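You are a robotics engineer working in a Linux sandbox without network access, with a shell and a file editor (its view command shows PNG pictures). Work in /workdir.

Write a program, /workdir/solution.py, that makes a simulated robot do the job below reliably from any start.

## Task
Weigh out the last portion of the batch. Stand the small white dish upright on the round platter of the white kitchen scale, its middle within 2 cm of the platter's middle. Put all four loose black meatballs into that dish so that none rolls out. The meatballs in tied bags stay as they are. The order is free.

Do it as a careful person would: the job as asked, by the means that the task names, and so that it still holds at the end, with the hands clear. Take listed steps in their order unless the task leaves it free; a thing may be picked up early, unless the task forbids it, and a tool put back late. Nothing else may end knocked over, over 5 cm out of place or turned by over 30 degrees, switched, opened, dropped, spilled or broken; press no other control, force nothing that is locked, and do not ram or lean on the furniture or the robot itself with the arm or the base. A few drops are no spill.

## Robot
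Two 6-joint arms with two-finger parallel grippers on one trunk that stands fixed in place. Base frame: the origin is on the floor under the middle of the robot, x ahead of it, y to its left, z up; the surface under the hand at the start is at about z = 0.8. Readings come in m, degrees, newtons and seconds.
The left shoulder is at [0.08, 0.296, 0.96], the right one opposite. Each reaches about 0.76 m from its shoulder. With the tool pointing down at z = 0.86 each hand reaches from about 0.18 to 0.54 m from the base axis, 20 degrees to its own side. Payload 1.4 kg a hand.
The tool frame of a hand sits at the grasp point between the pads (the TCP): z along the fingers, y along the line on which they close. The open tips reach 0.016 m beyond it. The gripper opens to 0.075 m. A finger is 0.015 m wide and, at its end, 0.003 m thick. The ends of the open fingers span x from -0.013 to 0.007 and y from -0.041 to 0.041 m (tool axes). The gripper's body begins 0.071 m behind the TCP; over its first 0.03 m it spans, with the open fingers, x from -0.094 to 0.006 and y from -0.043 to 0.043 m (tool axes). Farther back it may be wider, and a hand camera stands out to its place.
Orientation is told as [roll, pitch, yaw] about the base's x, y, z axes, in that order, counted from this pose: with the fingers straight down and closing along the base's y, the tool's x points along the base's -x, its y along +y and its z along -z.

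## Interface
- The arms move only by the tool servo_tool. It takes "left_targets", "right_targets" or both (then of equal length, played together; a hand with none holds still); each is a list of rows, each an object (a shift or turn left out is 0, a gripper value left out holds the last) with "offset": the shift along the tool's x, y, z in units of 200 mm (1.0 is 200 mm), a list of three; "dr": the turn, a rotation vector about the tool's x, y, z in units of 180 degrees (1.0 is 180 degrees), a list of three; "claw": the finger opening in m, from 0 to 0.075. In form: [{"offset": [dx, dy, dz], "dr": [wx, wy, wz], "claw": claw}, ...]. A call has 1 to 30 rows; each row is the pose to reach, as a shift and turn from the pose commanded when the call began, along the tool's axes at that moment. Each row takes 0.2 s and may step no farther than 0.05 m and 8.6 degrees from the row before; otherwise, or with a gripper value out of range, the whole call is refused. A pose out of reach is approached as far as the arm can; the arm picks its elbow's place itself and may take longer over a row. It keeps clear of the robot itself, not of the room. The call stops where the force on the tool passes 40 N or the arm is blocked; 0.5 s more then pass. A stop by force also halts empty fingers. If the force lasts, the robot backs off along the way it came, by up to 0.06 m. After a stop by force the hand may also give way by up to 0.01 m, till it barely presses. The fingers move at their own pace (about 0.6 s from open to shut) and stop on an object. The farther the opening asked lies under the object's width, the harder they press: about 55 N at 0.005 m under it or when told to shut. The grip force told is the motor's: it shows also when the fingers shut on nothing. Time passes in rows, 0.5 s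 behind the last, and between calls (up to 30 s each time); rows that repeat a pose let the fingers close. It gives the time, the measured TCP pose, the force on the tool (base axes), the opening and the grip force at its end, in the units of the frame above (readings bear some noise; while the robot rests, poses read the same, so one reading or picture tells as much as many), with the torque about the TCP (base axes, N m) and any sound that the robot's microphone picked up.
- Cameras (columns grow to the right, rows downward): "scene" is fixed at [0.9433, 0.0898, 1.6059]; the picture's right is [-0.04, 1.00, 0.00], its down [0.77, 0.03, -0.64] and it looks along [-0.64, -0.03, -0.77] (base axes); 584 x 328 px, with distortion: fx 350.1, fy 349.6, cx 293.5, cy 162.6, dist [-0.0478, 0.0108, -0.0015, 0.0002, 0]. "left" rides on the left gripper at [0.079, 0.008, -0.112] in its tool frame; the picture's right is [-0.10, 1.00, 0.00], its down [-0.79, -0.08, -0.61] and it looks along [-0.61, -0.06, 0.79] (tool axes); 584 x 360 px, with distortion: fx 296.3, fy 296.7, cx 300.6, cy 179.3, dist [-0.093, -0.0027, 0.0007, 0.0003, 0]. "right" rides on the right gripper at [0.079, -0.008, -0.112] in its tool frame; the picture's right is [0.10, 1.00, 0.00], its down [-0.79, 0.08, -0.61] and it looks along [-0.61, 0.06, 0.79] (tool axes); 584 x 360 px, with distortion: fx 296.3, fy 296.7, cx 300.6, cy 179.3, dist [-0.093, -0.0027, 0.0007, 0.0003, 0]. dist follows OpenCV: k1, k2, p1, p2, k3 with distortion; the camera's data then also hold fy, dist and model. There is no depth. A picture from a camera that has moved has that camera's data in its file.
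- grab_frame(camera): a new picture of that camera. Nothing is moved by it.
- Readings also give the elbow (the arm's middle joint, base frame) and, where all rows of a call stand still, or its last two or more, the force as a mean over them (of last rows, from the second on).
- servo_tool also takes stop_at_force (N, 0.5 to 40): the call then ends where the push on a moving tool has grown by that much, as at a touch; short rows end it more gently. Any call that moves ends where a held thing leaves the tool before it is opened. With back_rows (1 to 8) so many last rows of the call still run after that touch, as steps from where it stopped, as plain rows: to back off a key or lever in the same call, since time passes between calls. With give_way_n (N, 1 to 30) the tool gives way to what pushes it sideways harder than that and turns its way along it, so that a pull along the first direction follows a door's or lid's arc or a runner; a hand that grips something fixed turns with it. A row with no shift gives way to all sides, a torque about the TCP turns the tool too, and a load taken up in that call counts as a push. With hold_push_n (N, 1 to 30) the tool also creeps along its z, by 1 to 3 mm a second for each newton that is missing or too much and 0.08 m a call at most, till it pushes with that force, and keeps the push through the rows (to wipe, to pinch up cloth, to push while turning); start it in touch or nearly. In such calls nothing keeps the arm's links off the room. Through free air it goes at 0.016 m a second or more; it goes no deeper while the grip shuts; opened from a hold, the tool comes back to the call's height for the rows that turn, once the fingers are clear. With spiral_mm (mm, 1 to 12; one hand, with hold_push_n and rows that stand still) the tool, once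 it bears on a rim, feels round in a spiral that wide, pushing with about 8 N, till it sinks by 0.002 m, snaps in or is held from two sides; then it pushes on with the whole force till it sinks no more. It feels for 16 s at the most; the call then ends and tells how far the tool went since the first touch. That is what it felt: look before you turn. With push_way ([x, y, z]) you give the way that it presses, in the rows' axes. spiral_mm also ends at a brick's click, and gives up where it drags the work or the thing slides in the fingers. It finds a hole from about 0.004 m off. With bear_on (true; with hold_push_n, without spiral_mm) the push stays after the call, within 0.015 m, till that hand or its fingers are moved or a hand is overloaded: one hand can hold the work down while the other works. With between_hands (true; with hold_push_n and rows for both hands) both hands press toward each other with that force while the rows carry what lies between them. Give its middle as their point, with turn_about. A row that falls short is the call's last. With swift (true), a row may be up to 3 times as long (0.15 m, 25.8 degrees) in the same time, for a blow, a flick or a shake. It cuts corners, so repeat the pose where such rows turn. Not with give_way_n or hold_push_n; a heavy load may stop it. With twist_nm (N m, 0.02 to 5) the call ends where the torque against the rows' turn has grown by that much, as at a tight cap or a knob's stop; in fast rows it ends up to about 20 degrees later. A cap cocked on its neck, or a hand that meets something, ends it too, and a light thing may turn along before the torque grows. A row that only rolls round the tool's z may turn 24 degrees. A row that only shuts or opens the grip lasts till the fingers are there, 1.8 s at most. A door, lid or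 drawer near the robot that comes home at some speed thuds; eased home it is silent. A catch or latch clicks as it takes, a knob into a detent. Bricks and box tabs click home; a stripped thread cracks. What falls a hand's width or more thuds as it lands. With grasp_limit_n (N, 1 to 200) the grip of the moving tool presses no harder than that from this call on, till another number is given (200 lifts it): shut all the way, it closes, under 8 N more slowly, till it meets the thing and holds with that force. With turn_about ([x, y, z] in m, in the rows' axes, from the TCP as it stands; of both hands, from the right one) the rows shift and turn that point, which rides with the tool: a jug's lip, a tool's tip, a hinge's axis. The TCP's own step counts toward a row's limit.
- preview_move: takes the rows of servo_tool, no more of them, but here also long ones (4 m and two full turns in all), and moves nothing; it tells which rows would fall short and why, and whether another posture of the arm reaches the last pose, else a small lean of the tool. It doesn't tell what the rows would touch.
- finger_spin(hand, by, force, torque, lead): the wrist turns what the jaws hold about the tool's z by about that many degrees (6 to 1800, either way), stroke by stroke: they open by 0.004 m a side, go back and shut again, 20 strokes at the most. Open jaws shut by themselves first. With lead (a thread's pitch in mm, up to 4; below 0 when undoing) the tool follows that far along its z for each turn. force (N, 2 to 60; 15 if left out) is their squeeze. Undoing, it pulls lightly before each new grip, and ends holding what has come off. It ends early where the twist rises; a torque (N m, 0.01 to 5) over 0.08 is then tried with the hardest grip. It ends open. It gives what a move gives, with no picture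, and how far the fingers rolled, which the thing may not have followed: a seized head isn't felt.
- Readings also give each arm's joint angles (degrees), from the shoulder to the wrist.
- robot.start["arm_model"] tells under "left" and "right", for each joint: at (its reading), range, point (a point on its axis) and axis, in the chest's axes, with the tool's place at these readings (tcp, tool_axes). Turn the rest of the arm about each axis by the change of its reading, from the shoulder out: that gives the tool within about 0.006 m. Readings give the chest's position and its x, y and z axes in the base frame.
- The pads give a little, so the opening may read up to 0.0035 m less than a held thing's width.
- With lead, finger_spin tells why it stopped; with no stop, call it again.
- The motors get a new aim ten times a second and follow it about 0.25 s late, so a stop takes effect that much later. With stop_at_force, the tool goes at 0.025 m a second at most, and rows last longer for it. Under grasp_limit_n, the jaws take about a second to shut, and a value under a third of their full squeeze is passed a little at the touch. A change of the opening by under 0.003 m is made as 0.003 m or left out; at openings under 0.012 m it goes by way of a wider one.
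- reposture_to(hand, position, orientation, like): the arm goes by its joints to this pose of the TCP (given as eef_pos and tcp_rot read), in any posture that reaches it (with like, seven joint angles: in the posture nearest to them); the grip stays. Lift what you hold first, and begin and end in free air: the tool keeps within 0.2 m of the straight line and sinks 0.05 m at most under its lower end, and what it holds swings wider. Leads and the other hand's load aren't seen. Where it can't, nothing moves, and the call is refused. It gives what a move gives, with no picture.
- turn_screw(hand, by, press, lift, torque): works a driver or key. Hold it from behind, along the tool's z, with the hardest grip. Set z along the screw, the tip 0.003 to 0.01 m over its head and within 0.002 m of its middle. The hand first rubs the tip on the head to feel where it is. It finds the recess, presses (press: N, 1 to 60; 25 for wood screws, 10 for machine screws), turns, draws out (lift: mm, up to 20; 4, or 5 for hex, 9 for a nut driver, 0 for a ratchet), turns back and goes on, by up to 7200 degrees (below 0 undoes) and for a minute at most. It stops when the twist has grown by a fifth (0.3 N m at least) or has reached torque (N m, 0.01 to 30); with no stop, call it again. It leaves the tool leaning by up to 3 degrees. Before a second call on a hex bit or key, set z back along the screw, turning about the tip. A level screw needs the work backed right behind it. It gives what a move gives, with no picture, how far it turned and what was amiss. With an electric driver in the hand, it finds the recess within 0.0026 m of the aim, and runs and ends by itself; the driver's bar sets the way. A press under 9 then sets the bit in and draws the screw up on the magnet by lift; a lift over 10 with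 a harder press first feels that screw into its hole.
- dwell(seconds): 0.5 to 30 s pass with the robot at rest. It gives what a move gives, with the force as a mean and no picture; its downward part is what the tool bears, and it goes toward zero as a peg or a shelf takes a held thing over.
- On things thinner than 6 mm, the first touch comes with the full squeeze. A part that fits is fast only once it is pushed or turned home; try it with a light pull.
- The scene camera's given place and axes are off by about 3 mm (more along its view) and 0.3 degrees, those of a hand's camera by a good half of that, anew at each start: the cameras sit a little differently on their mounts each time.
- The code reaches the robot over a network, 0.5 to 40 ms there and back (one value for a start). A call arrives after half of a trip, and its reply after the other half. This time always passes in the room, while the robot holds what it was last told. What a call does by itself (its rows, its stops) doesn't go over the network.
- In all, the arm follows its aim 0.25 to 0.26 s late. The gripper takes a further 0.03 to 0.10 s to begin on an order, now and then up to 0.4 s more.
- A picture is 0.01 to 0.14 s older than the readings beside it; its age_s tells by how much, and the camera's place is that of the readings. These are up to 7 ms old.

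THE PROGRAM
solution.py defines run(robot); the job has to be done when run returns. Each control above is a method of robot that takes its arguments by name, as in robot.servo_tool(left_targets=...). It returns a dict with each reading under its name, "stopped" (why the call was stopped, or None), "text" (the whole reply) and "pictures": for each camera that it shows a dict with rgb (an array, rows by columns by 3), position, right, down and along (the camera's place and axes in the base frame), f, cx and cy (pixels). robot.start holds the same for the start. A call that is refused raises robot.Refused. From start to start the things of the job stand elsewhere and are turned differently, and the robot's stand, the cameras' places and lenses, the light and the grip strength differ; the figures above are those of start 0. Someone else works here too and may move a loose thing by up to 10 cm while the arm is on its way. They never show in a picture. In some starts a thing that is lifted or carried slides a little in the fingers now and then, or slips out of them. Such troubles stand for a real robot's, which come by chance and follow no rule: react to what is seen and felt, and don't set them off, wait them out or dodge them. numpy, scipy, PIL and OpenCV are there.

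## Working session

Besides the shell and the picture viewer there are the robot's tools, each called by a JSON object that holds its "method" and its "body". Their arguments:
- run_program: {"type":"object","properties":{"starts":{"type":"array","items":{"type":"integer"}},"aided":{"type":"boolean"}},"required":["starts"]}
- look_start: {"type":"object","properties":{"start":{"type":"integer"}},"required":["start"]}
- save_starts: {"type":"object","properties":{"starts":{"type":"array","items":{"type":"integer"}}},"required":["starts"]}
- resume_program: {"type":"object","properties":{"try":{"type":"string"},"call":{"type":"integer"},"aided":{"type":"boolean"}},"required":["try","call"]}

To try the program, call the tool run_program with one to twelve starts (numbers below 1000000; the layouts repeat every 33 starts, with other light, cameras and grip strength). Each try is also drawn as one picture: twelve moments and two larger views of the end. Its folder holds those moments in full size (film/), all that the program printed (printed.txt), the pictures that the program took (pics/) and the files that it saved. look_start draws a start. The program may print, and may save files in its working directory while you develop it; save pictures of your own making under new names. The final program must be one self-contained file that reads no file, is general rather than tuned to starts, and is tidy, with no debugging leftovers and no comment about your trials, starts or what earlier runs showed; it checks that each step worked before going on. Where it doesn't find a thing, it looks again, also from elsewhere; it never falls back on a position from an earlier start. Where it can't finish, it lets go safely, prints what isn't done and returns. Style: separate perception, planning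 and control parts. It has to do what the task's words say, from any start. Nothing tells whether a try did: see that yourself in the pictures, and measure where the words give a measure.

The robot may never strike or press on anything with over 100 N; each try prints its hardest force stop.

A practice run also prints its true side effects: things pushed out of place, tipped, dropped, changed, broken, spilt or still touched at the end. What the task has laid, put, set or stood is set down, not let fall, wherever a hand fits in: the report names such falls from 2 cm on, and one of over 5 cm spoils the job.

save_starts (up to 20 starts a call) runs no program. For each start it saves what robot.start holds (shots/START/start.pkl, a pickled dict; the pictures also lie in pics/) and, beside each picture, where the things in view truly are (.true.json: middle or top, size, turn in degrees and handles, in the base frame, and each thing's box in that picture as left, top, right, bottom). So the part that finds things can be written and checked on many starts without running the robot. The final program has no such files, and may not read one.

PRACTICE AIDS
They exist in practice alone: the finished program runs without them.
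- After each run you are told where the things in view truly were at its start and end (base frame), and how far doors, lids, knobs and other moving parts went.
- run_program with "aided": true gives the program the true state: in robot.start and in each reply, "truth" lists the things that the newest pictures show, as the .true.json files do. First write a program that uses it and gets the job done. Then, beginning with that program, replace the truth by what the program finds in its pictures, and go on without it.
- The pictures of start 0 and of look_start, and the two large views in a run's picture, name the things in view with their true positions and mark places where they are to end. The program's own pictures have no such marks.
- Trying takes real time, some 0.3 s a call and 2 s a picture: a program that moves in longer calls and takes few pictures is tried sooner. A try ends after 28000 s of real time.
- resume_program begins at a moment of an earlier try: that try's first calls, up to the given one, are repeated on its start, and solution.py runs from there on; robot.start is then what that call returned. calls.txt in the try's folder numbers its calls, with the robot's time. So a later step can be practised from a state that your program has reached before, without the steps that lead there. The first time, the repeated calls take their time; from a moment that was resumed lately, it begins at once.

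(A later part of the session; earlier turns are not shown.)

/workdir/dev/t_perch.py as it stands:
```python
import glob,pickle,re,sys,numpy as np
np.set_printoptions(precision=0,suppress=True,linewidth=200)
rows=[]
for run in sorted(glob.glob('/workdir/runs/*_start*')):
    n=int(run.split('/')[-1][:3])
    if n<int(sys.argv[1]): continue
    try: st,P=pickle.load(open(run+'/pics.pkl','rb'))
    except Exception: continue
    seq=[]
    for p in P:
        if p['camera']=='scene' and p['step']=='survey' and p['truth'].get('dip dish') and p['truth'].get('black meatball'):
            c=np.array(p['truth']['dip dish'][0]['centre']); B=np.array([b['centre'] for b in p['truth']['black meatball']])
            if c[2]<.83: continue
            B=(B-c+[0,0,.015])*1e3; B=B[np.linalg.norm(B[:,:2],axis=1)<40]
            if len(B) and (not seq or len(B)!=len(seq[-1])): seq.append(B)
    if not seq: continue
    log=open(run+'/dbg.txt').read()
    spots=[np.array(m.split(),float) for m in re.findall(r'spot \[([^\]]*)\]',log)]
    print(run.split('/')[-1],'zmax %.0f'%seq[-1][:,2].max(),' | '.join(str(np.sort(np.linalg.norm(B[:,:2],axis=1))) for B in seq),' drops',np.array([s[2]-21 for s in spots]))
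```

{"method": "run_program", "body": {"starts": [3028,3003,3006,3010,3017,3021], "aided": true}}

```text
start 3028: the program ran to its end; ended at 542 s after 396 calls; force stops 0; side effects: none; picture: runs/118_start3028/film.png
truly, at the start (base frame, m): dip dish middle [0.471, 0.198, 0.815], turned -85.0 degrees; scale platter middle [0.565, -0.08, 0.834], turned -90.0 degrees; black meatball middle [0.646, 0.17, 0.814], turned -14.0 degrees; black meatball middle [0.675, 0.115, 0.814], turned -173.0 degrees; black meatball middle [0.639, 0.229, 0.814], turned 145.0 degrees; black meatball middle [0.688, 0.226, 0.815], turned -56.0 degrees; power key middle [0.449, -0.092, 0.828], slid to -0.0 (shut 0.0, open 0.001); tare key middle [0.449, -0.114, 0.828], slid to -0.0 (shut 0.0, open 0.001); light key middle [0.449, -0.136, 0.828], slid to -0.0 (shut 0.0, open 0.001); kitchen scale middle [0.53, -0.08, 0.816], turned -90.0 degrees
truly, at the end (base frame, m): dip dish middle [0.576, -0.075, 0.853], turned 7.0 degrees; scale platter middle [0.565, -0.08, 0.834], turned -90.0 degrees; black meatball middle [0.56, -0.06, 0.859], turned 126.0 degrees; black meatball middle [0.578, -0.082, 0.859], turned -175.0 degrees; black meatball middle [0.592, -0.06, 0.859], turned 168.0 degrees; black meatball middle [0.597, -0.092, 0.873], turned -82.0 degrees; steel tray middle [0.759, 0.179, 0.824], turned -92.0 degrees; light key middle [0.449, -0.136, 0.828], slid to -0.0 (shut 0.0, open 0.001); tare key middle [0.449, -0.114, 0.828], slid to -0.0 (shut 0.0, open 0.001); power key middle [0.449, -0.092, 0.828], slid to -0.0 (shut 0.0, open 0.001); zip bag of flour middle [0.643, -0.53, 0.828], turned -76.0 degrees; kitchen scale middle [0.53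, -0.08, 0.816], turned -90.0 degrees; zip bag of flour middle [0.651, -0.536, 0.82], turned -83.0 degrees
truly, parts that move: power key slides from 0 (shut) to 1 (open) mm: -0 at the start, -0 to -0 on the way, -0 at the end; tare key slides from 0 (shut) to 1 (open) mm: -0 at the start, -0 to -0 on the way, -0 at the end; light key slides from 0 (shut) to 1 (open) mm: -0 at the start, -0 to -0 on the way, -0 at the end
Setback: the dish is not where it was.
Setback: the ball is not where it was.
Setback: the ball is not where it was.
A meatball is propped up on another and gets a nudge.
Setback: no room or reach to nudge a meatball.
A meatball is propped up on another and gets a nudge.
Setback: no room or reach to nudge a meatball.
A meatball is propped up on another and gets a nudge.
Setback: no room or reach to nudge a meatball.
Not done: only 3 of the 4 meatballs are seen in the dish; the meatballs are not all seen to lie low in the dish.

start 3003: the program ran to its end; ended at 322 s after 243 calls; force stops 0; side effects: none; picture: runs/118_start3003/film.png
truly, at the start (base frame, m): dip dish middle [0.359, 0.149, 0.815], turned -91.0 degrees; scale platter middle [0.515, -0.08, 0.834], turned -90.0 degrees; black meatball middle [0.596, 0.17, 0.814], turned -14.0 degrees; black meatball middle [0.625, 0.115, 0.814], turned -173.0 degrees; black meatball middle [0.589, 0.229, 0.814], turned 145.0 degrees; black meatball middle [0.638, 0.226, 0.815], turned -56.0 degrees; light key middle [0.399, -0.136, 0.828], slid to -0.0 (shut 0.0, open 0.001); tare key middle [0.399, -0.114, 0.828], slid to -0.0 (shut 0.0, open 0.001); power key middle [0.399, -0.092, 0.828], slid to -0.0 (shut 0.0, open 0.001); kitchen scale middle [0.48, -0.08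, 0.816], turned -90.0 degrees; zip bag of flour middle [0.593, -0.53, 0.828], turned -76.0 degrees; zip bag of flour middle [0.601, -0.536, 0.82], turned -83.0 degrees; tied meatball bag middle [0.712, -0.267, 0.839], turned -90.0 degrees; zip bag of flour middle [0.609, -0.542, 0.812], turned -93.0 degrees; zip bag of flour middle [0.617, -0.546, 0.804], turned -86.0 degrees; pack of plastic bags middle [0.719, -0.413, 0.811], turned -92.0 degrees
truly, at the end (base frame, m): dip dish middle [0.512, -0.081, 0.853], turned 163.0 degrees; scale platter middle [0.515, -0.08, 0.834], turned -90.0 degrees; black meatball middle [0.498, -0.095, 0.86], turned 32.0 degrees; black meatball middle [0.527, -0.094, 0.859], turned -158.0 degrees; black meatball middle [0.522, -0.069, 0.858], turned 160.0 degrees; black meatball middle [0.497, -0.066, 0.859], turned -95.0 degrees; power key middle [0.399, -0.092, 0.828], slid to -0.0 (shut 0.0, open 0.001); kitchen scale middle [0.48, -0.08, 0.816], turned -90.0 degrees; tare key middle [0.399, -0.114, 0.828], slid to -0.0 (shut 0.0, open 0.001); light key middle [0.399, -0.136, 0.828], slid to -0.0 (shut 0.0, open 0.001); zip bag of flour middle [0.593, -0.53, 0.828], turned -76.0 degrees; zip bag of flour middle [0.601, -0.536, 0.82], turned -83.0 degrees; steel tray middle [0.709, 0.18, 0.824], turned -93.0 degrees; zip bag of flour middle [0.609, -0.542, 0.812], turned -93.0 degrees; zip bag of flour middle [0.617, -0.546, 0.804], turned -86.0 degrees
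truly, parts that move: light key slides from 0 (shut) to 1 (open) mm: -0 at the start, -0 to -0 on the way, -0 at the end; tare key slides from 0 (shut) to 1 (open) mm: -0 at the start, -0 to -0 on the way, -0 at the end; power key slides from 0 (shut) to 1 (open) mm: -0 at the start, -0 to -0 on the way, -0 at the end
Done: the dish stands on the platter with all the meatballs in it.

start 3006: the program ran to its end; ended at 316 s after 245 calls; force stops 0; side effects: none; picture: runs/118_start3006/film.png
truly, at the start (base frame, m): dip dish middle [0.472, 0.191, 0.815], turned -115.0 degrees; scale platter middle [0.515, -0.08, 0.834], turned -90.0 degrees; black meatball middle [0.596, 0.17, 0.814], turned -14.0 degrees; black meatball middle [0.625, 0.115, 0.814], turned -173.0 degrees; black meatball middle [0.589, 0.229, 0.814], turned 145.0 degrees; black meatball middle [0.638, 0.226, 0.815], turned -56.0 degrees; power key middle [0.399, -0.092, 0.828], slid to -0.0 (shut 0.0, open 0.001); tare key middle [0.399, -0.114, 0.828], slid to -0.0 (shut 0.0, open 0.001); light key middle [0.399, -0.136, 0.828], slid to -0.0 (shut 0.0, open 0.001); kitchen scale middle [0.48, -0.08, 0.816], turned -90.0 degrees
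truly, at the end (base frame, m): dip dish middle [0.516, -0.082, 0.853], turned 125.0 degrees; scale platter middle [0.515, -0.08, 0.834], turned -90.0 degrees; black meatball middle [0.504, -0.075, 0.86], turned -27.0 degrees; black meatball middle [0.536, -0.086, 0.859], turned -177.0 degrees; black meatball middle [0.51, -0.1, 0.858], turned 48.0 degrees; black meatball middle [0.527, -0.063, 0.86], turned -171.0 degrees; power key middle [0.399, -0.092, 0.828], slid to -0.0 (shut 0.0, open 0.001); tare key middle [0.399, -0.114, 0.828], slid to -0.0 (shut 0.0, open 0.001); kitchen scale middle [0.48, -0.08, 0.816], turned -90.0 degrees; light key middle [0.399, -0.136, 0.828], slid to -0.0 (shut 0.0, open 0.001); zip bag of flour middle [0.593, -0.53, 0.828], turned -76.0 degrees; zip bag of flour middle [0.601, -0.536, 0.82], turned -83.0 degrees; steel tray middle [0.709, 0.18, 0.824], turned -93.0 degrees; zip bag of flour middle [0.609, -0.542, 0.812], turned -93.0 degrees; zip bag of flour middle [0.617, -0.546, 0.804], turned -86.0 degrees
truly, parts that move: power key slides from 0 (shut) to 1 (open) mm: -0 at the start, -0 to -0 on the way, -0 at the end; tare key slides from 0 (shut) to 1 (open) mm: -0 at the start, -0 to -0 on the way, -0 at the end; light key slides from 0 (shut) to 1 (open) mm: -0 at the start, -0 to -0 on the way, -0 at the end
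Done: the dish stands on the platter with all the meatballs in it.

start 3010: the program ran to its end; ended at 296 s after 228 calls; force stops 0; side effects: none; picture: runs/118_start3010/film.png
truly, at the start (base frame, m): dip dish middle [0.35, 0.117, 0.815], turned -142.0 degrees; scale platter middle [0.465, -0.08, 0.834], turned -90.0 degrees; black meatball middle [0.546, 0.17, 0.814], turned -14.0 degrees; black meatball middle [0.575, 0.115, 0.814], turned -173.0 degrees; black meatball middle [0.539, 0.229, 0.814], turned 145.0 degrees; black meatball middle [0.588, 0.226, 0.815], turned -56.0 degrees; light key middle [0.349, -0.136, 0.828], slid to -0.0 (shut 0.0, open 0.001); tare key middle [0.349, -0.114, 0.828], slid to -0.0 (shut 0.0, open 0.001); power key middle [0.349, -0.092, 0.828], slid to -0.0 (shut 0.0, open 0.001); kitchen scale middle [0.43, -0.08, 0.816], turned -90.0 degrees; tied meatball bag middle [0.662, -0.267, 0.839], turned -90.0 degrees; zip bag of flour middle [0.543, -0.53, 0.828], turned -76.0 degrees; zip bag of flour middle [0.551, -0.536, 0.82], turned -83.0 degrees; zip bag of flour middle [0.559, -0.542, 0.812], turned -93.0 degrees; pack of plastic bags middle [0.669, -0.413, 0.811], turned -92.0 degrees; zip bag of flour middle [0.567, -0.546, 0.804], turned -86.0 degrees
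truly, at the end (base frame, m): dip dish middle [0.465, -0.082, 0.853], turned -94.0 degrees; scale platter middle [0.465, -0.081, 0.834], turned -90.0 degrees; black meatball middle [0.447, -0.087, 0.859], turned -6.0 degrees; black meatball middle [0.48, -0.082, 0.859], turned -172.0 degrees; black meatball middle [0.473, -0.105, 0.864], turned 75.0 degrees; black meatball middle [0.466, -0.062, 0.859], turned -86.0 degrees; power key middle [0.349, -0.092, 0.828], slid to -0.0 (shut 0.0, open 0.001); kitchen scale middle [0.43, -0.08, 0.816], turned -90.0 degrees; light key middle [0.349, -0.136, 0.828], slid to -0.0 (shut 0.0, open 0.001); tare key middle [0.349, -0.114, 0.828], slid to -0.0 (shut 0.0, open 0.001); zip bag of flour middle [0.543, -0.53, 0.828], turned -76.0 degrees; zip bag of flour middle [0.551, -0.536, 0.82], turned -83.0 degrees; zip bag of flour middle [0.559, -0.542, 0.812], turned -93.0 degrees; steel tray middle [0.659, 0.18, 0.824], turned -93.0 degrees; zip bag of flour middle [0.567, -0.546, 0.804], turned -86.0 degrees; pack of plastic bags middle [0.669, -0.413, 0.811], turned -92.0 degrees
truly, parts that move: light key slides from 0 (shut) to 1 (open) mm: -0 at the start, -0 to -0 on the way, -0 at the end; tare key slides from 0 (shut) to 1 (open) mm: -0 at the start, -0 to -0 on the way, -0 at the end; power key slides from 0 (shut) to 1 (open) mm: -0 at the start, -0 to -0 on the way, -0 at the end
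Done: the dish stands on the platter with all the meatballs in it.

start 3017: the program ran to its end; ended at 291 s after 223 calls; force stops 0; side effects: none; picture: runs/118_start3017/film.png
truly, at the start (base frame, m): dip dish middle [0.383, 0.105, 0.815], turned 90.0 degrees; scale platter middle [0.465, -0.03, 0.834], turned -90.0 degrees; black meatball middle [0.546, 0.22, 0.814], turned -14.0 degrees; black meatball middle [0.575, 0.165, 0.814], turned -173.0 degrees; black meatball middle [0.539, 0.279, 0.814], turned 145.0 degrees; black meatball middle [0.588, 0.276, 0.815], turned -56.0 degrees; light key middle [0.349, -0.086, 0.828], slid to -0.0 (shut 0.0, open 0.001); zip bag of flour middle [0.543, -0.48, 0.828], turned -76.0 degrees; tare key middle [0.349, -0.064, 0.828], slid to -0.0 (shut 0.0, open 0.001); zip bag of flour middle [0.551, -0.486, 0.82], turned -83.0 degrees; zip bag of flour middle [0.559, -0.492, 0.812], turned -93.0 degrees; power key middle [0.349, -0.042, 0.828], slid to -0.0 (shut 0.0, open 0.001); zip bag of flour middle [0.567, -0.496, 0.804], turned -86.0 degrees; kitchen scale middle [0.43, -0.03, 0.816], turned -90.0 degrees; tied meatball bag middle [0.662, -0.217, 0.839], turned -90.0 degrees; pack of plastic bags middle [0.669, -0.363, 0.811], turned -92.0 degrees
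truly, at the end (base frame, m): dip dish middle [0.468, -0.032, 0.853], turned 122.0 degrees; scale platter middle [0.466, -0.03, 0.834], turned -90.0 degrees; black meatball middle [0.45, -0.027, 0.86], turned -11.0 degrees; black meatball middle [0.483, -0.035, 0.859], turned -172.0 degrees; black meatball middle [0.462, -0.051, 0.86], turned 77.0 degrees; black meatball middle [0.474, -0.012, 0.859], turned -127.0 degrees; power key middle [0.349, -0.042, 0.828], slid to -0.0 (shut 0.0, open 0.001); kitchen scale middle [0.43, -0.03, 0.816], turned -90.0 degrees; tare key middle [0.349, -0.064, 0.828], slid to -0.0 (shut 0.0, open 0.001); light key middle [0.349, -0.086, 0.828], slid to -0.0 (shut 0.0, open 0.001); zip bag of flour middle [0.543, -0.48, 0.828], turned -76.0 degrees; zip bag of flour middle [0.551, -0.486, 0.82], turned -83.0 degrees; zip bag of flour middle [0.559, -0.492, 0.812], turned -93.0 degrees; zip bag of flour middle [0.567, -0.496, 0.804], turned -86.0 degrees; steel tray middle [0.659, 0.23, 0.824], turned -93.0 degrees; pack of plastic bags middle [0.669, -0.363, 0.811], turned -92.0 degrees
truly, parts that move: light key slides from 0 (shut) to 1 (open) mm: -0 at the start, -0 to -0 on the way, -0 at the end; tare key slides from 0 (shut) to 1 (open) mm: -0 at the start, -0 to -0 on the way, -0 at the end; power key slides from 0 (shut) to 1 (open) mm: -0 at the start, -0 to -0 on the way, -0 at the end
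Done: the dish stands on the platter with all the meatballs in it.

start 3021: the program ran to its end; ended at 314 s after 245 calls; force stops 0; side effects: none; picture: runs/118_start3021/film.png
truly, at the start (base frame, m): dip dish middle [0.354, 0.196, 0.815], turned -33.0 degrees; scale platter middle [0.515, -0.08, 0.834], turned -90.0 degrees; black meatball middle [0.596, 0.17, 0.814], turned -14.0 degrees; black meatball middle [0.625, 0.115, 0.814], turned -173.0 degrees; black meatball middle [0.589, 0.229, 0.814], turned 145.0 degrees; black meatball middle [0.638, 0.226, 0.815], turned -56.0 degrees; power key middle [0.399, -0.092, 0.828], slid to -0.0 (shut 0.0, open 0.001); tare key middle [0.399, -0.114, 0.828], slid to -0.0 (shut 0.0, open 0.001); kitchen scale middle [0.48, -0.08, 0.816], turned -90.0 degrees
truly, at the end (base frame, m): dip dish middle [0.516, -0.081, 0.853], turned -134.0 degrees; scale platter middle [0.515, -0.08, 0.834], turned -90.0 degrees; black meatball middle [0.501, -0.078, 0.859], turned -28.0 degrees; black meatball middle [0.533, -0.089, 0.859], turned 179.0 degrees; black meatball middle [0.51, -0.103, 0.859], turned -158.0 degrees; black meatball middle [0.525, -0.065, 0.859], turned 4.0 degrees; power key middle [0.399, -0.092, 0.828], slid to -0.0 (shut 0.0, open 0.001); kitchen scale middle [0.48, -0.08, 0.816], turned -90.0 degrees; tare key middle [0.399, -0.114, 0.828], slid to -0.0 (shut 0.0, open 0.001); light key middle [0.399, -0.136, 0.828], slid to -0.0 (shut 0.0, open 0.001); zip bag of flour middle [0.593, -0.53, 0.828], turned -76.0 degrees; zip bag of flour middle [0.601, -0.536, 0.82], turned -83.0 degrees; steel tray middle [0.709, 0.18, 0.824], turned -93.0 degrees; zip bag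 of flour middle [0.609, -0.542, 0.812], turned -93.0 degrees; zip bag of flour middle [0.617, -0.546, 0.804], turned -86.0 degrees
truly, parts that move: power key slides from 0 (shut) to 1 (open) mm: -0 at the start, -0 to -0 on the way, -0 at the end; tare key slides from 0 (shut) to 1 (open) mm: -0 at the start, -0 to -0 on the way, -0 at the end; light key slides from 0 (shut) to 1 (open) mm: -0 at the start, -0 to -0 on the way, -0 at the end
Setback: stopped in row 7 (left hand): the held thing left the tool; the commanded pose is now the measured one.
Done: the dish stands on the platter with all the meatballs in it.
```

```bash
cd /workdir/dev; cp solution_final_108.py ../solution.py; python3 t_perch.py 118; for r in ../runs/118_*; do echo $r; grep -E "plan nudge|PROPPED|TRUE|SETBACK" $r/dbg.txt | cut -c1-125; done
```

```text
118_start3003 zmax 22 [10.] | [12. 20.] | [12. 20. 21.] | [16. 20. 20. 21.]  drops [ 6. 12. 12. 18.]
118_start3006 zmax 22 [8.] | [13. 13.] | [11. 15. 21.] | [14. 19. 20. 22.]  drops [ 6. 15. 18. 19.]
118_start3010 zmax 26 [9.] | [11. 19.] | [11. 19. 20.] | [15. 19. 20. 24.]  drops [ 6. 15. 15. 16.]
118_start3017 zmax 22 [10.] | [10. 18.] | [11. 19. 20.] | [15. 19. 20. 21.]  drops [ 6. 15. 18. 18.]
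118_start3021 zmax 21 [8.] | [13. 17.] | [15. 16. 17.] | [15. 18. 19. 23.]  drops [ 6.  9. 18. 18.]
118_start3028 zmax 35 [10.] | [11. 20.] | [ 7. 22. 27.] | [ 7. 22. 22. 27.]  drops [ 6.  6.  6. 18.]
../runs/118_start3003
 318.3   PROPPED [] low [[-15.0, 13.0, 21.0], [10.0, 12.0, 19.0], [-15.0, -14.0, 20.0], [15.0, -13.0, 19.0]]
 318.3   TRUE [[-14.0, -14.0, 22.0], [15.0, -13.0, 21.0], [10.0, 12.0, 20.0], [-15.0, 15.0, 21.0]]
../runs/118_start3006
 311.7   PROPPED [] low [[-13.0, 8.0, 21.0], [-7.0, -18.0, 18.0], [11.0, 18.0, 20.0], [22.0, -4.0, 20.0]]
 311.7   TRUE [[-12.0, 7.0, 22.0], [20.0, -4.0, 21.0], [-6.0, -18.0, 20.0], [11.0, 19.0, 22.0]]
../runs/118_start3010
 291.7   PROPPED [] low [[-18.0, -5.0, 21.0], [-0.0, 20.0, 20.0], [7.0, -22.0, 22.0], [14.0, 2.0, 21.0]]
 291.7   TRUE [[-18.0, -5.0, 21.0], [15.0, 0.0, 21.0], [8.0, -23.0, 26.0], [1.0, 20.0, 21.0]]
../runs/118_start3017
 287.2   PROPPED [] low [[-7.0, -20.0, 22.0], [-19.0, 6.0, 21.0], [5.0, 18.0, 20.0], [16.0, -4.0, 20.0]]
 287.2   TRUE [[-18.0, 5.0, 22.0], [15.0, -3.0, 21.0], [-6.0, -19.0, 22.0], [6.0, 20.0, 21.0]]
../runs/118_start3021
  24.2 SETBACK stopped in row 7 (left hand): the held thing left the tool; the commanded pose is now the measured one < move_
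 310.4   PROPPED [] low [[-16.0, 5.0, 21.0], [8.0, 16.0, 19.0], [-8.0, -21.0, 21.0], [17.0, -8.0, 20.0]]
 310.4   TRUE [[-15.0, 3.0, 21.0], [17.0, -8.0, 21.0], [-6.0, -22.0, 21.0], [9.0, 16.0, 21.0]]
../runs/118_start3028
  14.6 SETBACK the dish is not where it was < move_dish take_dish reach_for confirm
 260.3 SETBACK the ball is not where it was < move_ball take_ball reach_for confirm
 274.4 SETBACK the ball is not where it was < move_ball take_ball reach_for confirm
 384.8   PROPPED [[21.0, -17.0, 34.0]] low [[-15.0, 14.0, 22.0], [14.0, 15.0, 20.0], [2.0, -7.0, 19.0]]
 384.8   TRUE [[-16.0, 15.0, 21.0], [2.0, -7.0, 21.0], [16.0, 15.0, 21.0], [21.0, -17.0, 35.0]]
 384.8 SETBACK no room or reach to nudge a meatball < settle_balls nudge_ball nudge_ball best_of
 427.2   PROPPED [[21.0, -17.0, 34.0]] low [[-15.0, 14.0, 22.0], [15.0, 15.0, 19.0], [1.0, -7.0, 20.0]]
 427.2   TRUE [[-16.0, 15.0, 21.0], [2.0, -7.0, 21.0], [16.0, 15.0, 21.0], [21.0, -17.0, 35.0]]
 427.2 SETBACK no room or reach to nudge a meatball < settle_balls nudge_ball nudge_ball best_of
 470.8   PROPPED [[21.0, -17.0, 34.0]] low [[14.0, 15.0, 20.0], [-15.0, 14.0, 21.0], [2.0, -7.0, 19.0]]
 470.8   TRUE [[-16.0, 15.0, 21.0], [2.0, -7.0, 21.0], [16.0, 15.0, 21.0], [21.0, -17.0, 35.0]]
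 470.8 SETBACK no room or reach to nudge a meatball < settle_balls nudge_ball nudge_ball best_of
 513.8   PROPPED [[21.0, -17.0, 34.0]] low [[-15.0, 14.0, 22.0], [15.0, 15.0, 19.0], [2.0, -7.0, 19.0]]
 513.8   TRUE [[-16.0, 15.0, 21.0], [2.0, -7.0, 21.0], [16.0, 15.0, 21.0], [21.0, -17.0, 35.0]]
```

```bash
cd /workdir; ls; ls dev dev/src; md5sum solution.py dev/solution_final_108.py; wc -l dev/src/*; cat dev/build.sh
```

```text
dev
pics
runs
shots
solution.py
start0
view
dev:
an10.py
an4.py
an5.py
an6.py
an7.py
an8.py
an9.py
ba.pkl
ba.py
build.sh
cam.py
common.py
debug_tail.py
dishes.pkl
e1.py
e2.py
e3.py
e4.py
e5.py
e6.py
e7.py
ed.py
errfit.py
g1.py
g2.py
g3.py
gains.pkl
kin.py
mini.py
mkres.py
mot.py
o.txt
plot.py
prep.pkl
prep.py
show.py
solution_final_108.py
src
src_bak_045
src_bak_056
src_bak_097
src_bak_100
src_bak_101
src_bak_106
src_bak_108
src_bak_115
src_v1
src_v2
swap.pkl
t_balls.py
t_bg.py
t_bg2.py
t_box.py
t_box2.py
t_c10.py
t_c11.py
t_c12.py
t_c4.py
t_c5.py
t_c6.py
t_c7.py
t_c8.py
t_c9.py
t_cache.py
t_count.py
t_count2.py
t_count3.py
t_dish.py
t_disp.py
t_drift.py
t_edge.py
t_end.py
t_end2.py
t_end3.py
t_end4.py
t_end5.py
t_final.py
t_flop.py
t_g2.py
t_grip.py
t_grip2.py
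t_grip3.py
t_grip4.py
t_grip5.py
t_grip6.py
t_grip7.py
t_held.py
t_high.py
t_hist.py
t_inn.py
t_insp.py
t_insp2.py
t_insp3.py
t_insp4.py
t_lean.py
t_lean2.py
t_loose.py
t_order.py
t_perch.py
t_pin.py
t_pin2.py
t_pin3.py
t_plan.py
t_poll.py
t_refit.py
t_s27.py
t_search.py
t_seq.py
t_serve.py
t_sign.py
t_spot.py
t_sq.py
t_stray.py
t_stray2.py
t_tilt.py
t_tour.py
t_v.py
t_views.py
v1.py
x_axes.py
x_blind.py
x_drop.py
x_full.py
x_grip.py
x_grip2.py
x_p.py
x_perch.py
x_res.py
x_rule.py
x_t.py
x_twice.py
x_views.py

dev/src:
a_base.py
b_perception.py
c_eyes.py
d_planning.py
e_control.py
f_job.py
e8cc8bf24cb38a5888dc7d6acad1cdab  solution.py
e8cc8bf24cb38a5888dc7d6acad1cdab  dev/solution_final_108.py
  225 dev/src/a_base.py
  343 dev/src/b_perception.py
  282 dev/src/c_eyes.py
  228 dev/src/d_planning.py
  122 dev/src/e_control.py
  359 dev/src/f_job.py
 1559 total
#!/bin/bash
cd /workdir/dev
python3 - "$@" <<'P'
import sys,glob
parts=[open(f).read().strip('\n') for f in sorted(glob.glob('src/*.py'))]
s='\n\n\n'.join(parts)+'\n'
if 'final' not in sys.argv: s+=open('debug_tail.py').read()
for extra in sys.argv[1:]:
    if extra.endswith('.py'): s+=open(extra).read()
compile(s,'solution.py','exec'); open('../solution.py','w').write(s); print(len(s.split('\n')),'lines')
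P
```

```bash
cd /workdir/dev/src; cat a_base.py d_planning.py
```

```text
"""Stand the small dish on the scale's platter and set the four loose meatballs into it.

The left arm does the job and the right arm stays out of its way. The parts are:
  models      the shapes of the things and of the hand, and the arm's kinematics
  perception  finds the things in pictures and learns how far the arm's readings are off
  planning    picks reachable grips and paths that keep clear of the things
  control     moves an arm through the play of its joints
  job         looks, does the next step, checks it, and repeats
Lengths are in metres, joint angles in degrees, and places in the base frame.
"""
import copy
import itertools
from collections import namedtuple

import cv2
import numpy as np
from scipy import fft
from scipy.spatial.transform import Rotation

# ======================================================================== models

TABLE = 0.8
UP = np.array([0.0, 0.0, 1.0])
DOWN_POSE = np.diag([-1.0, 1.0, -1.0])
WORK_AREA = ((0.18, 0.98), (-0.45, 0.44))
SIDE_LIMIT, SIDE_HEIGHT = 0.4, 0.94
PARKING = np.array([0.27, -0.4, 1.0])
NO_POINTS = np.zeros((0, 3))
SHOULDER = np.eye(6)[1]

BALL_COUNT = 4
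BALL_RADIUS = 0.013
DISH_RADIUS, DISH_HEIGHT = 0.042, 0.03
DISH_WALL, DISH_FLOOR, DISH_FOOT = 0.0025, 0.008, 0.022
DISH_SECTION = np.array([(0, 0.0068), (0.0285, 0.0068), (0.0358, 0.0145), (0.0392, 0.022), (0.0408, 0.029)])
PROPPED_HEIGHT = DISH_HEIGHT - 0.002
PLATTER_RADIUS, PLATTER_HEIGHT = 0.0697, 0.0378
SCALE_BOX, SCALE_OFFSET, SCALE_HEIGHT = (0.114, 0.08, 0.02), -0.035, 0.032
KEYS_BOX, KEYS_OFFSET = (0.028, 0.095, 0.01), -0.116
TRAY_BOX, TRAY_OPENING, TRAY_HEIGHT = (0.1628, 0.1113, 0.0415), (0.1502, 0.0977, 0.029), 0.048
TRAY_SECTION = np.array([(0, 0.046), (0.002, 0.0485), (0.014, 0.0485), (0.024, 0.005), (0.028, 0.0)])
TRAY_FLOOR = 0.0015

# A finger in the tool frame: z, x of its far edge, thickness. Its near face is flat.
FINGER = np.array([(0.016, -0.005, 0.0025), (0.0, -0.017, 0.0045), (-0.012, -0.026, 0.0065),
                   (-0.03, -0.039, 0.014), (-0.05, -0.062, 0.022), (-0.064, -0.094, 0.023)])
FINGER_FACE = 0.0065
FINGERTIP = np.array([0.001, 0.0, 0.016])
FULLY_OPEN, NEARLY_SHUT = 0.075, 0.003

# Where a ball's centre and the dish's rim lie in the tool frame when they are held. The dish is
# pinched by the thin top of its wall alone, since the wall thickens to a wedge farther down.
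BALL_GRIP, RIM_GRIP = np.array([-0.002, 0.0, 0.009]), np.array([-0.002, 0.0, 0.006])
RIM_POINT, RIM_SLOPE = np.array([DISH_RADIUS - DISH_WALL / 2, 0.0, DISH_HEIGHT]), 10.0


def unit(v):
    return v / np.maximum(np.linalg.norm(v, axis=-1, keepdims=True), 1e-12)


def turn(rotvec):
    """Rotation matrices of rotation vectors in degrees."""
    rotvec = np.asarray(rotvec, float)
    matrices = Rotation.from_rotvec(np.radians(rotvec).reshape(-1, 3)).as_matrix()
    return matrices.reshape(rotvec.shape[:-1] + (3, 3))


def turn_about(axis, degrees):
    return turn(np.asarray(degrees, float)[..., None] * np.eye(3)[axis])


def rotvec_of(matrix):
    """Rotation vectors in radians."""
    return Rotation.from_matrix(matrix.reshape(-1, 3, 3)).as_rotvec().reshape(matrix.shape[:-1])


def tool_axes(heading, pitch, lean=0.0):
    """The tool's axes with the fingers swung forward by pitch and sideways by lean."""
    return turn_about(2, heading) @ turn_about(0, lean) @ turn_about(1, -np.asarray(pitch)) @ DOWN_POSE


def axes_of(pose):
    """A thing's pose is x, y, z of its foot, its tilt about x and y, and its yaw."""
    return turn([pose[3], pose[4], 0.0]) @ turn_about(2, pose[5])


def to_base(pose, points):
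    return points @ axes_of(pose).T + pose[:3]


def to_local(pose, points):
    return (points - pose[:3]) @ axes_of(pose)


def standing(x, y, z=TABLE, yaw=0.0):
    return np.array([x, y, z, 0.0, 0.0, yaw])


def box_distance(xy, box):
    """Signed distance from a rounded rectangle given as half length, half width, corner radius."""
    d = np.abs(xy[..., :2]) - (np.array(box[:2]) - box[2])
    return np.linalg.norm(np.maximum(d, 0), axis=-1) + np.minimum(d.max(-1), 0) - box[2]


def level_distance(points, place):
    return np.linalg.norm((points - place[:3])[..., :2], axis=-1)


def from_scale(scale, points):
    """Signed level distance of points from the body of a scale at this pose."""
    return box_distance(to_local(scale, points) - [SCALE_OFFSET, 0, 0], SCALE_BOX)


def section_distance(a, b, section):
    """Distance of the points (a, b) from a polyline."""
    best = np.full(np.shape(a), np.inf)
    for start, step in zip(section[:-1], np.diff(section, axis=0)):
        da, db = a - start[0], b - start[1]
        t = np.clip((da * step[0] + db * step[1]) / (step @ step), 0, 1)
        best = np.minimum(best, np.hypot(da - t * step[0], db - t * step[1]))
    return best


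def finger_points(opening, levels):
    """Points on both fingers in the tool frame, as [finger, level, point, xyz]."""
    far = np.interp(-levels, -FINGER[:, 0], FINGER[:, 1])
    thick = np.interp(-levels, -FINGER[:, 0], FINGER[:, 2])
    across = np.array([0, 0.5, 1, 0, 0.5, 1])
    outer = np.array([0, 0, 0, 1, 1, 0.8])
    x = FINGER_FACE + (far - FINGER_FACE)[:, None] * across
    y = opening / 2 + thick[:, None] * outer
    finger = np.stack([x, y, np.broadcast_to(levels[:, None], x.shape)], -1)
    return np.stack([finger, finger * [1, -1, 1]])


def hand_points(opening):
    """Points on the fingers, the gripper's body and the camera with its stalk, in the tool frame."""
    body = [(x, y, z) for x in (-0.094, -0.044, 0.0065) for y in np.linspace(-0.055, 0.055, 7)
            for z in (-0.07, -0.09)]
    stalk = [(x, 0.005, -0.125) for x in np.linspace(-0.01, 0.07, 7)]
    camera = [(0.086 + x, 0.009 + y, -0.121 + z) for x in (-0.015, 0, 0.015) for y in (-0.015, 0.015)
              for z in (-0.015, 0, 0.015)]
    fingers = finger_points(opening, np.linspace(0.016, -0.064, 15)).reshape(-1, 3)
    return np.vstack([fingers, body, stalk, camera])


def arm_parts(kinematics, joints, opening):
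    """The links, the gripper and the fingers of an arm, each as points of a convex body."""
    tcp, tool, _, knuckles = kinematics.chain(joints)
    corners = np.vstack([np.eye(3), -np.eye(3)])
    links = [np.vstack([a + 0.06 * corners, b + 0.06 * corners]) for a, b in zip(knuckles[:-1], knuckles[1:])]
    return links + [hand_points(opening) @ tool.T + tcp]


class Kinematics:
    """An arm as its readings tell it. Every method takes one set of joint angles or a batch."""

    REACH, ELBOW_LEAST = 0.7, 27.0
    HOME = np.array([0.0, 27.0, 93.0, 60.0, 90.0, 0.0])

    def __init__(self, start, hand):
        model = start['arm_model'][hand]
        chest, origin = np.array(start['chest axes'], float).T, np.array(start['chest position'])
        self.used = [i for i, axis in enumerate(model['axis']) if any(axis)]
        self.at = np.array(model['at'])[self.used]
        self.points = np.array(model['point'])[self.used] @ chest.T + origin
        self.axes = unit(np.array(model['axis'])[self.used] @ chest.T)
        self.tcp = chest @ np.array(model['tcp']) + origin
        self.tool = Rotation.from_matrix(chest @ np.array(model['tool_axes']).T).as_matrix()
        self.low, self.high = (np.array(model['range'], float)[self.used] + [4.0, -4.0]).T
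        self.low[2] = self.ELBOW_LEAST

    def chain(self, q):
        """The TCP, the tool's axes, and each joint's axis and point."""
        turns = turn((q - self.at)[..., None] * self.axes)
        rot, shift, axes, points = np.eye(3), np.zeros(q.shape[:-1] + (3,)), [], []
        for i, point in enumerate(self.points):
            points.append(rot @ point + shift)
            rot = rot @ turns[..., i, :, :]
            shift = points[-1] - rot @ point
            axes.append(rot @ self.axes[i])
        return rot @ self.tcp + shift, rot @ self.tool, np.stack(axes, -2), np.stack(points, -2)

    def forward(self, q):
        return self.chain(q)[:2]

    def inverse(self, position, axes, seed=None):
        """Joint angles for tool poses, and whether each pose is within reach."""
        q = np.broadcast_to(self.HOME if seed is None else seed, np.shape(position)[:-1] + (6,)).copy()
        for _ in range(40):
            tcp, tool, joint_axes, joint_points = self.chain(q)
            error = np.concatenate([position - tcp, 0.2 * rotvec_of(axes @ np.swapaxes(tool, -1, -2))], -1)
            reached = np.linalg.norm(error, axis=-1) < 2e-4
            if reached.all():
                break
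            rows = np.concatenate([np.cross(joint_axes, tcp[..., None, :] - joint_points), 0.2 * joint_axes], -1)
            normal = rows @ np.swapaxes(rows, -1, -2) + 1e-5 * np.eye(6)
            step = np.degrees(np.linalg.solve(normal, rows @ error[..., None])[..., 0])
            step /= np.maximum(1, np.abs(step).max(-1, keepdims=True) / 20)
            q = np.clip(q + step, self.low, self.high)
        return q, reached

    def at_ease(self, q):
        """Whether joint angles leave some travel for corrections."""
        margin = np.array([3.0, 3.0, 9.0, 3.0, 3.0, 6.0])
        return np.all((q > self.low + margin) & (q < self.high - margin), -1)

    def corrected(self, offsets, shift, twist):
        """The arm with offsets on its joints' readings, a shift of the whole and a twist of the tool."""
        arm = copy.copy(self)
        arm.at = self.at - offsets
        shift = shift + self.forward(self.HOME)[0] - arm.forward(self.HOME)[0]
        arm.points, arm.tcp, arm.tool = self.points + shift, self.tcp + shift, self.tool @ turn(twist)
        return arm

    def spans(self, points):
        """Whether points are near enough to the shoulder to be worth a try."""
        return level_distance(points, self.points[0]) < self.REACH

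    def heading(self, position):
        """The direction from the shoulder to a place."""
        d = np.asarray(position) - self.points[0]
        return np.degrees(np.arctan2(d[..., 1], d[..., 0]))



# ====================================================================== planning

# A pose of the tool at a thing: the TCP's offset from the thing, the tool's axes, the way from there
# to where the approach begins, and the opening that the fingers have room for.
Grip = namedtuple('Grip', 'offset axes retreat opening')


class Setback(Exception):
    """A step can't be done or didn't work."""


class Slip(Setback):
    """The fingers have lost what they were to hold."""


class Obstacles:
    """The things that the hand and its load have to keep clear of."""

    def __init__(self, estimate, loose=(), served=(), without=()):
        self.poses = {name: estimate[name] for name in estimate.known - {'ball', *without}}
        self.balls = [(ball, BALL_RADIUS - 0.002) for ball in loose] + [(ball, BALL_RADIUS) for ball in served]

    def distance(self, points):
        """Signed distances of points from the things. The table and the loose balls count as a little farther."""
        z = points[..., 2]
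        gaps = [z - TABLE + 0.002, np.maximum(SIDE_LIMIT - points[..., 1], z - SIDE_HEIGHT)]
        if 'tray' in self.poses:
            local = to_local(self.poses['tray'], points)
            inset = -box_distance(local, TRAY_BOX)
            gaps.append(self.from_section(inset, local[..., 2], TRAY_SECTION))
        if 'dish' in self.poses:
            local = to_local(self.poses['dish'], points)
            radius = np.linalg.norm(local[..., :2], axis=-1)
            gaps.append(self.from_section(radius, local[..., 2], DISH_SECTION) - DISH_WALL / 2)
        if 'scale' in self.poses:
            scale = self.poses['scale']
            gaps.append(np.maximum(from_scale(scale, points), z - scale[2] - PLATTER_HEIGHT))
        gaps += [np.linalg.norm(points - ball, axis=-1) - radius for ball, radius in self.balls]
        return np.min(gaps, 0)

    @staticmethod
    def from_section(across, z, section):
        beneath = z < np.interp(across, *section.T, left=-1, right=-1)
        return section_distance(across, z, section) * np.where(beneath, -1, 1)

    def room(self, tcps, axes, points):
        """The least distance of points in the tool frame from the things, for each tool pose."""
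        return self.distance(points @ np.swapaxes(axes, 1, 2) + tcps[:, None]).min(1)


def combinations(*ranges):
    return [values.ravel() for values in np.meshgrid(*ranges, indexing='ij')]


def angle_between(axes, other):
    return np.degrees(np.linalg.norm(rotvec_of(axes @ other.T), axis=-1))


def ball_points():
    return BALL_RADIUS * unit(np.array([way for way in itertools.product((-1.0, 0.0, 1.0), repeat=3) if any(way)]))


def dish_points():
    profile = [(DISH_FOOT, 0.0), *(DISH_SECTION[1:] + [DISH_WALL / 2, 0])]
    return np.vstack([radius * ring(12) + z * UP for radius, z in profile])


def from_right_to_left(balls):
    return sorted(balls, key=lambda ball: np.arctan2(ball[1], ball[0]))


def serving_spots(served):
    """Spots for the next ball in the dish's frame, and costs that grow as they leave less room for four in a ring."""
    spots = 0.02 * ring(24) + (DISH_FLOOR + BALL_RADIUS) * UP
    gaps = np.linalg.norm(spots[:, None] - served, axis=-1)
    misfits = [sum((np.roll(gaps[:, i], 6 * corner) for i, corner in enumerate(corners)), np.zeros(len(spots)))
               for corners in itertools.permutations((1, 2, 3), len(served))]
    lifts = np.sqrt(np.maximum((2 * BALL_RADIUS) ** 2 - gaps ** 2, 0)).max(1, initial=0)
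    return spots, lifts, 300 * np.min(misfits, 0) + 300 * lifts


class Planner:
    """Plans from the arm's present joint angles, with the arm and the things as they are now estimated."""

    def __init__(self, kinematics, joints, obstacles):
        self.kinematics, self.joints, self.obstacles = kinematics, joints, obstacles
        self.tcp, self.axes = kinematics.forward(joints)

    def choose(self, thing, offsets, axes, retreats, costs, opening, wanted=0.007, least=-0.002):
        """The cost and the best of these grips. What is lacking of the wanted room adds steeply to the costs."""
        costs = costs + 0.012 * angle_between(axes, self.axes)
        points, best = hand_points(opening), (np.inf, None)
        for batch in np.array_split(np.argsort(costs), len(costs) // 150 + 1):
            if costs[batch[0]] >= best[0]:
                break
            usable = np.ones(len(batch), bool)
            for share in (0, 1):
                q, reached = self.kinematics.inverse(thing + offsets[batch] + share * retreats[batch], axes[batch])
                usable &= reached & self.kinematics.at_ease(q)
            batch = batch[usable]
            if len(batch):
                ends = thing + offsets[batch]
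                room = np.min([self.obstacles.room(ends + share * retreats[batch], axes[batch], points)
                               for share in (0, 0.15, 0.35, 0.65)], 0)
                lacking = 1000 * np.maximum(wanted - room, 0)
                totals = np.where(room > least, costs[batch] + 0.7 * lacking + 0.3 * lacking ** 2, np.inf)
                if totals.min() < best[0]:
                    i = batch[totals.argmin()]
                    best = totals.min(), Grip(offsets[i], axes[i], retreats[i], opening)
        return best

    @staticmethod
    def best_of(choices, purpose):
        cost, grip = min(choices, key=lambda pair: pair[0])
        if np.isinf(cost):
            raise Setback(f'no room or reach to {purpose}')
        return grip

    def orientations(self, place, headings, pitches, leans):
        """Axes of the tool at a place, and a cost that grows as they depart from straight down."""
        heading, pitch, lean = combinations(headings, pitches, leans)
        costs = 0.005 * np.abs(heading) + 0.04 * np.abs(pitch) + 0.08 * np.abs(lean)
        return tool_axes(self.kinematics.heading(place) + heading, pitch, lean), costs

    def lookout(self, place, distance, headings=(-30, 0, 30), leans=(0,)):
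        """Joint angles at which the hand's camera has a clear view of a place."""
        axes, costs = self.orientations(place, headings, range(0, 60, 4), leans)
        offsets = -axes @ [0.15 * distance, 0, distance]
        grip = self.best_of([self.choose(place, offsets, axes, 0 * offsets, costs, FULLY_OPEN, 0.03, 0.02)], 'look')
        return self.joints_at(place + grip.offset, grip.axes)

    def take_ball(self, ball):
        axes, costs = self.orientations(ball, range(-90, 91, 10), range(-15, 51, 3), (-12, -6, 0, 6, 12))
        retreats = -axes[..., 2] * (0.062 / -axes[:, 2, 2])[:, None]
        options = [(BALL_GRIP, 0.044, 0.0), (BALL_GRIP, 0.038, 1.5), (BALL_GRIP + [0.002, 0, 0.001], 0.038, 2.5)]
        return self.best_of([self.choose(ball, -axes @ point, axes, retreats, costs + extra, opening)
                             for point, opening, extra in options], 'take a meatball')

    def serve_ball(self, dish, served, held, width):
        """Where and how to let go of a ball that is held at this point of the tool: low, and going round the dish."""
        spots, lifts, crowding = serving_spots(served)
        crowding -= 100 * spots @ turn_about(2, 45 - 90 * len(served)) @ self.bearing(dish[:3])[0]
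        axes, costs = self.orientations(dish[:3], range(-90, 91, 15), range(0, 51, 6), (-24, -12, 0, 12, 24))
        which, drop, way = combinations(np.argsort(crowding)[:8], np.linspace(0.006, 0.018, 5), range(len(axes)))
        drop = np.maximum(drop, lifts[which] + 0.001)
        centres = to_base(dish, spots[which]) + drop[:, None] * UP
        retreats = 0.045 * unit(UP - 1.5 * axes[way, :, 2])
        choice = self.choose(dish[:3], centres - dish[:3] - axes[way] @ held, axes[way], retreats,
                             0.6 * costs[way] + crowding[which] + 450 * drop, width + 0.008, 0.0055)
        return self.best_of([choice], 'set the meatball into the dish')

    def nudge_ball(self, dish, propped, low):
        """Where the fingertips start above the rim, and their level stroke, to push a propped ball against its prop."""
        prop = min([*low, np.zeros(3)], key=lambda ball: np.linalg.norm(ball - propped))
        way = unit((prop - propped) * [1, 1, 0])
        start = np.append((propped - 0.023 * way)[:2], max(propped[2], DISH_HEIGHT + 0.007))
        axes, costs = self.orientations(dish[:3], range(-90, 91, 15), range(0, 51, 6), (-24, -12, 0, 12, 24))
        choice = self.choose(dish[:3], to_base(dish, start) - dish[:3] - axes @ FINGERTIP, axes,
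                             0.045 * unit(UP - axes[..., 2]), costs, NEARLY_SHUT, 0.005, 0.001)
        return self.best_of([choice], 'nudge a meatball'), 0.02 * axes_of(dish) @ way

    def take_dish(self, dish, goal):
        """A pinch on the rim, with the fingers along the wall, that also lets the dish be set down at the goal."""
        azimuth, spin = combinations(range(0, 360, 5), (-90, 90))
        around = turn_about(2, azimuth)
        axes = around @ turn_about(1, RIM_SLOPE) @ turn_about(2, spin) @ DOWN_POSE
        offsets = around @ RIM_POINT - axes @ RIM_GRIP
        outward = turn(-10 * self.bearing(goal)[1])
        q, reached = self.kinematics.inverse(goal + offsets @ outward.T, outward @ axes)
        reached &= self.kinematics.at_ease(q)
        costs = np.array([0.0 if reached[spin == way].any() else 20.0 for way in spin])
        tilt = axes_of(np.append(dish[:5], 0))
        axes, offsets = tilt @ axes, offsets @ tilt.T
        costs += 0.02 * np.abs(self.kinematics.inverse(dish[:3] + offsets, axes)[0][:, 5])
        retreats = -0.06 * axes[..., 2]
        return self.best_of([self.choose(dish[:3], offsets, axes, retreats, costs + extra, opening, 0.005, -0.005)
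                             for opening, extra in ((0.028, 0.0), (0.02, 1.5), (0.014, 4.0))], 'take the dish')

    def set_dish(self, goal, dish):
        """The tool's pose that stands the held dish, now at this pose, on the goal, as level as the reach allows."""
        outward, sideways = self.bearing(goal)
        yaw, tilt, short = combinations(range(0, 360, 6), (0, 3, 6, 9, 12), (0.0, 0.004, 0.008))
        level = turn(-tilt[:, None] * sideways) @ turn_about(2, yaw) @ axes_of(dish).T
        feet = DISH_SECTION[1, 0] * np.sin(np.radians(tilt))[:, None] * UP - short[:, None] * outward
        axes, offsets = level @ self.axes, feet + level @ (self.tcp - dish[:3])
        retreats = np.tile(0.025 * UP - 0.012 * outward, (len(axes), 1))
        return self.best_of([self.choose(goal, offsets, axes, retreats, 0.7 * tilt + 700 * short, 0.02, 0.004)],
                            'set the dish down')

    def bearing(self, place):
        """The level directions away from the shoulder, and to the left of that, at a place."""
        return turn_about(2, self.kinematics.heading(place)).T[:2]

    def joints_at(self, tcp, axes):
        q, reached = self.kinematics.inverse(tcp, axes)
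        if not np.all(reached):
            raise Setback('a pose is out of reach')
        return q

    def line(self, tcp, most_swing=8):
        """A joint path along a straight line, on which the fingers swing outward as far as the reach calls for."""
        shares = np.linspace(0, 1, 7)[1:, None]
        tcps, sideways = self.tcp + shares * (tcp - self.tcp), self.bearing(self.tcp)[1]
        for swing in range(0, most_swing + 1, 2):
            q, reached = self.kinematics.inverse(tcps, turn(-swing * shares * sideways) @ self.axes)
            if reached.all():
                return q
        raise Setback('a pose is out of reach')

    def rise(self, shift):
        """A joint path upward: a straight one, or else by the shoulder alone."""
        try:
            return self.line(self.tcp + shift, 28)
        except Setback:
            return np.array([self.joints - shift[2] / 0.008 * SHOULDER])

    def transit(self, goal, points):
        """A joint path to the goal, arched by the shoulder no more than it takes to clear the things."""
        shares = np.linspace(0, 1, 21)[:, None]
        paths = [self.joints + shares * (goal - self.joints) - arch * np.sin(np.pi * shares) ** 0.6 * SHOULDER
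                 for arch in (0, 2, 4, 6, 9, 12, 16, 22)]
        for path in paths:
            room = self.obstacles.room(*self.kinematics.forward(path), points)
            if np.all(room >= np.minimum(0.018, np.interp(shares[:, 0], (0, 1), room[[0, -1]])) - 0.002):
                return path[1:]
        raise Setback('no clear path')
```

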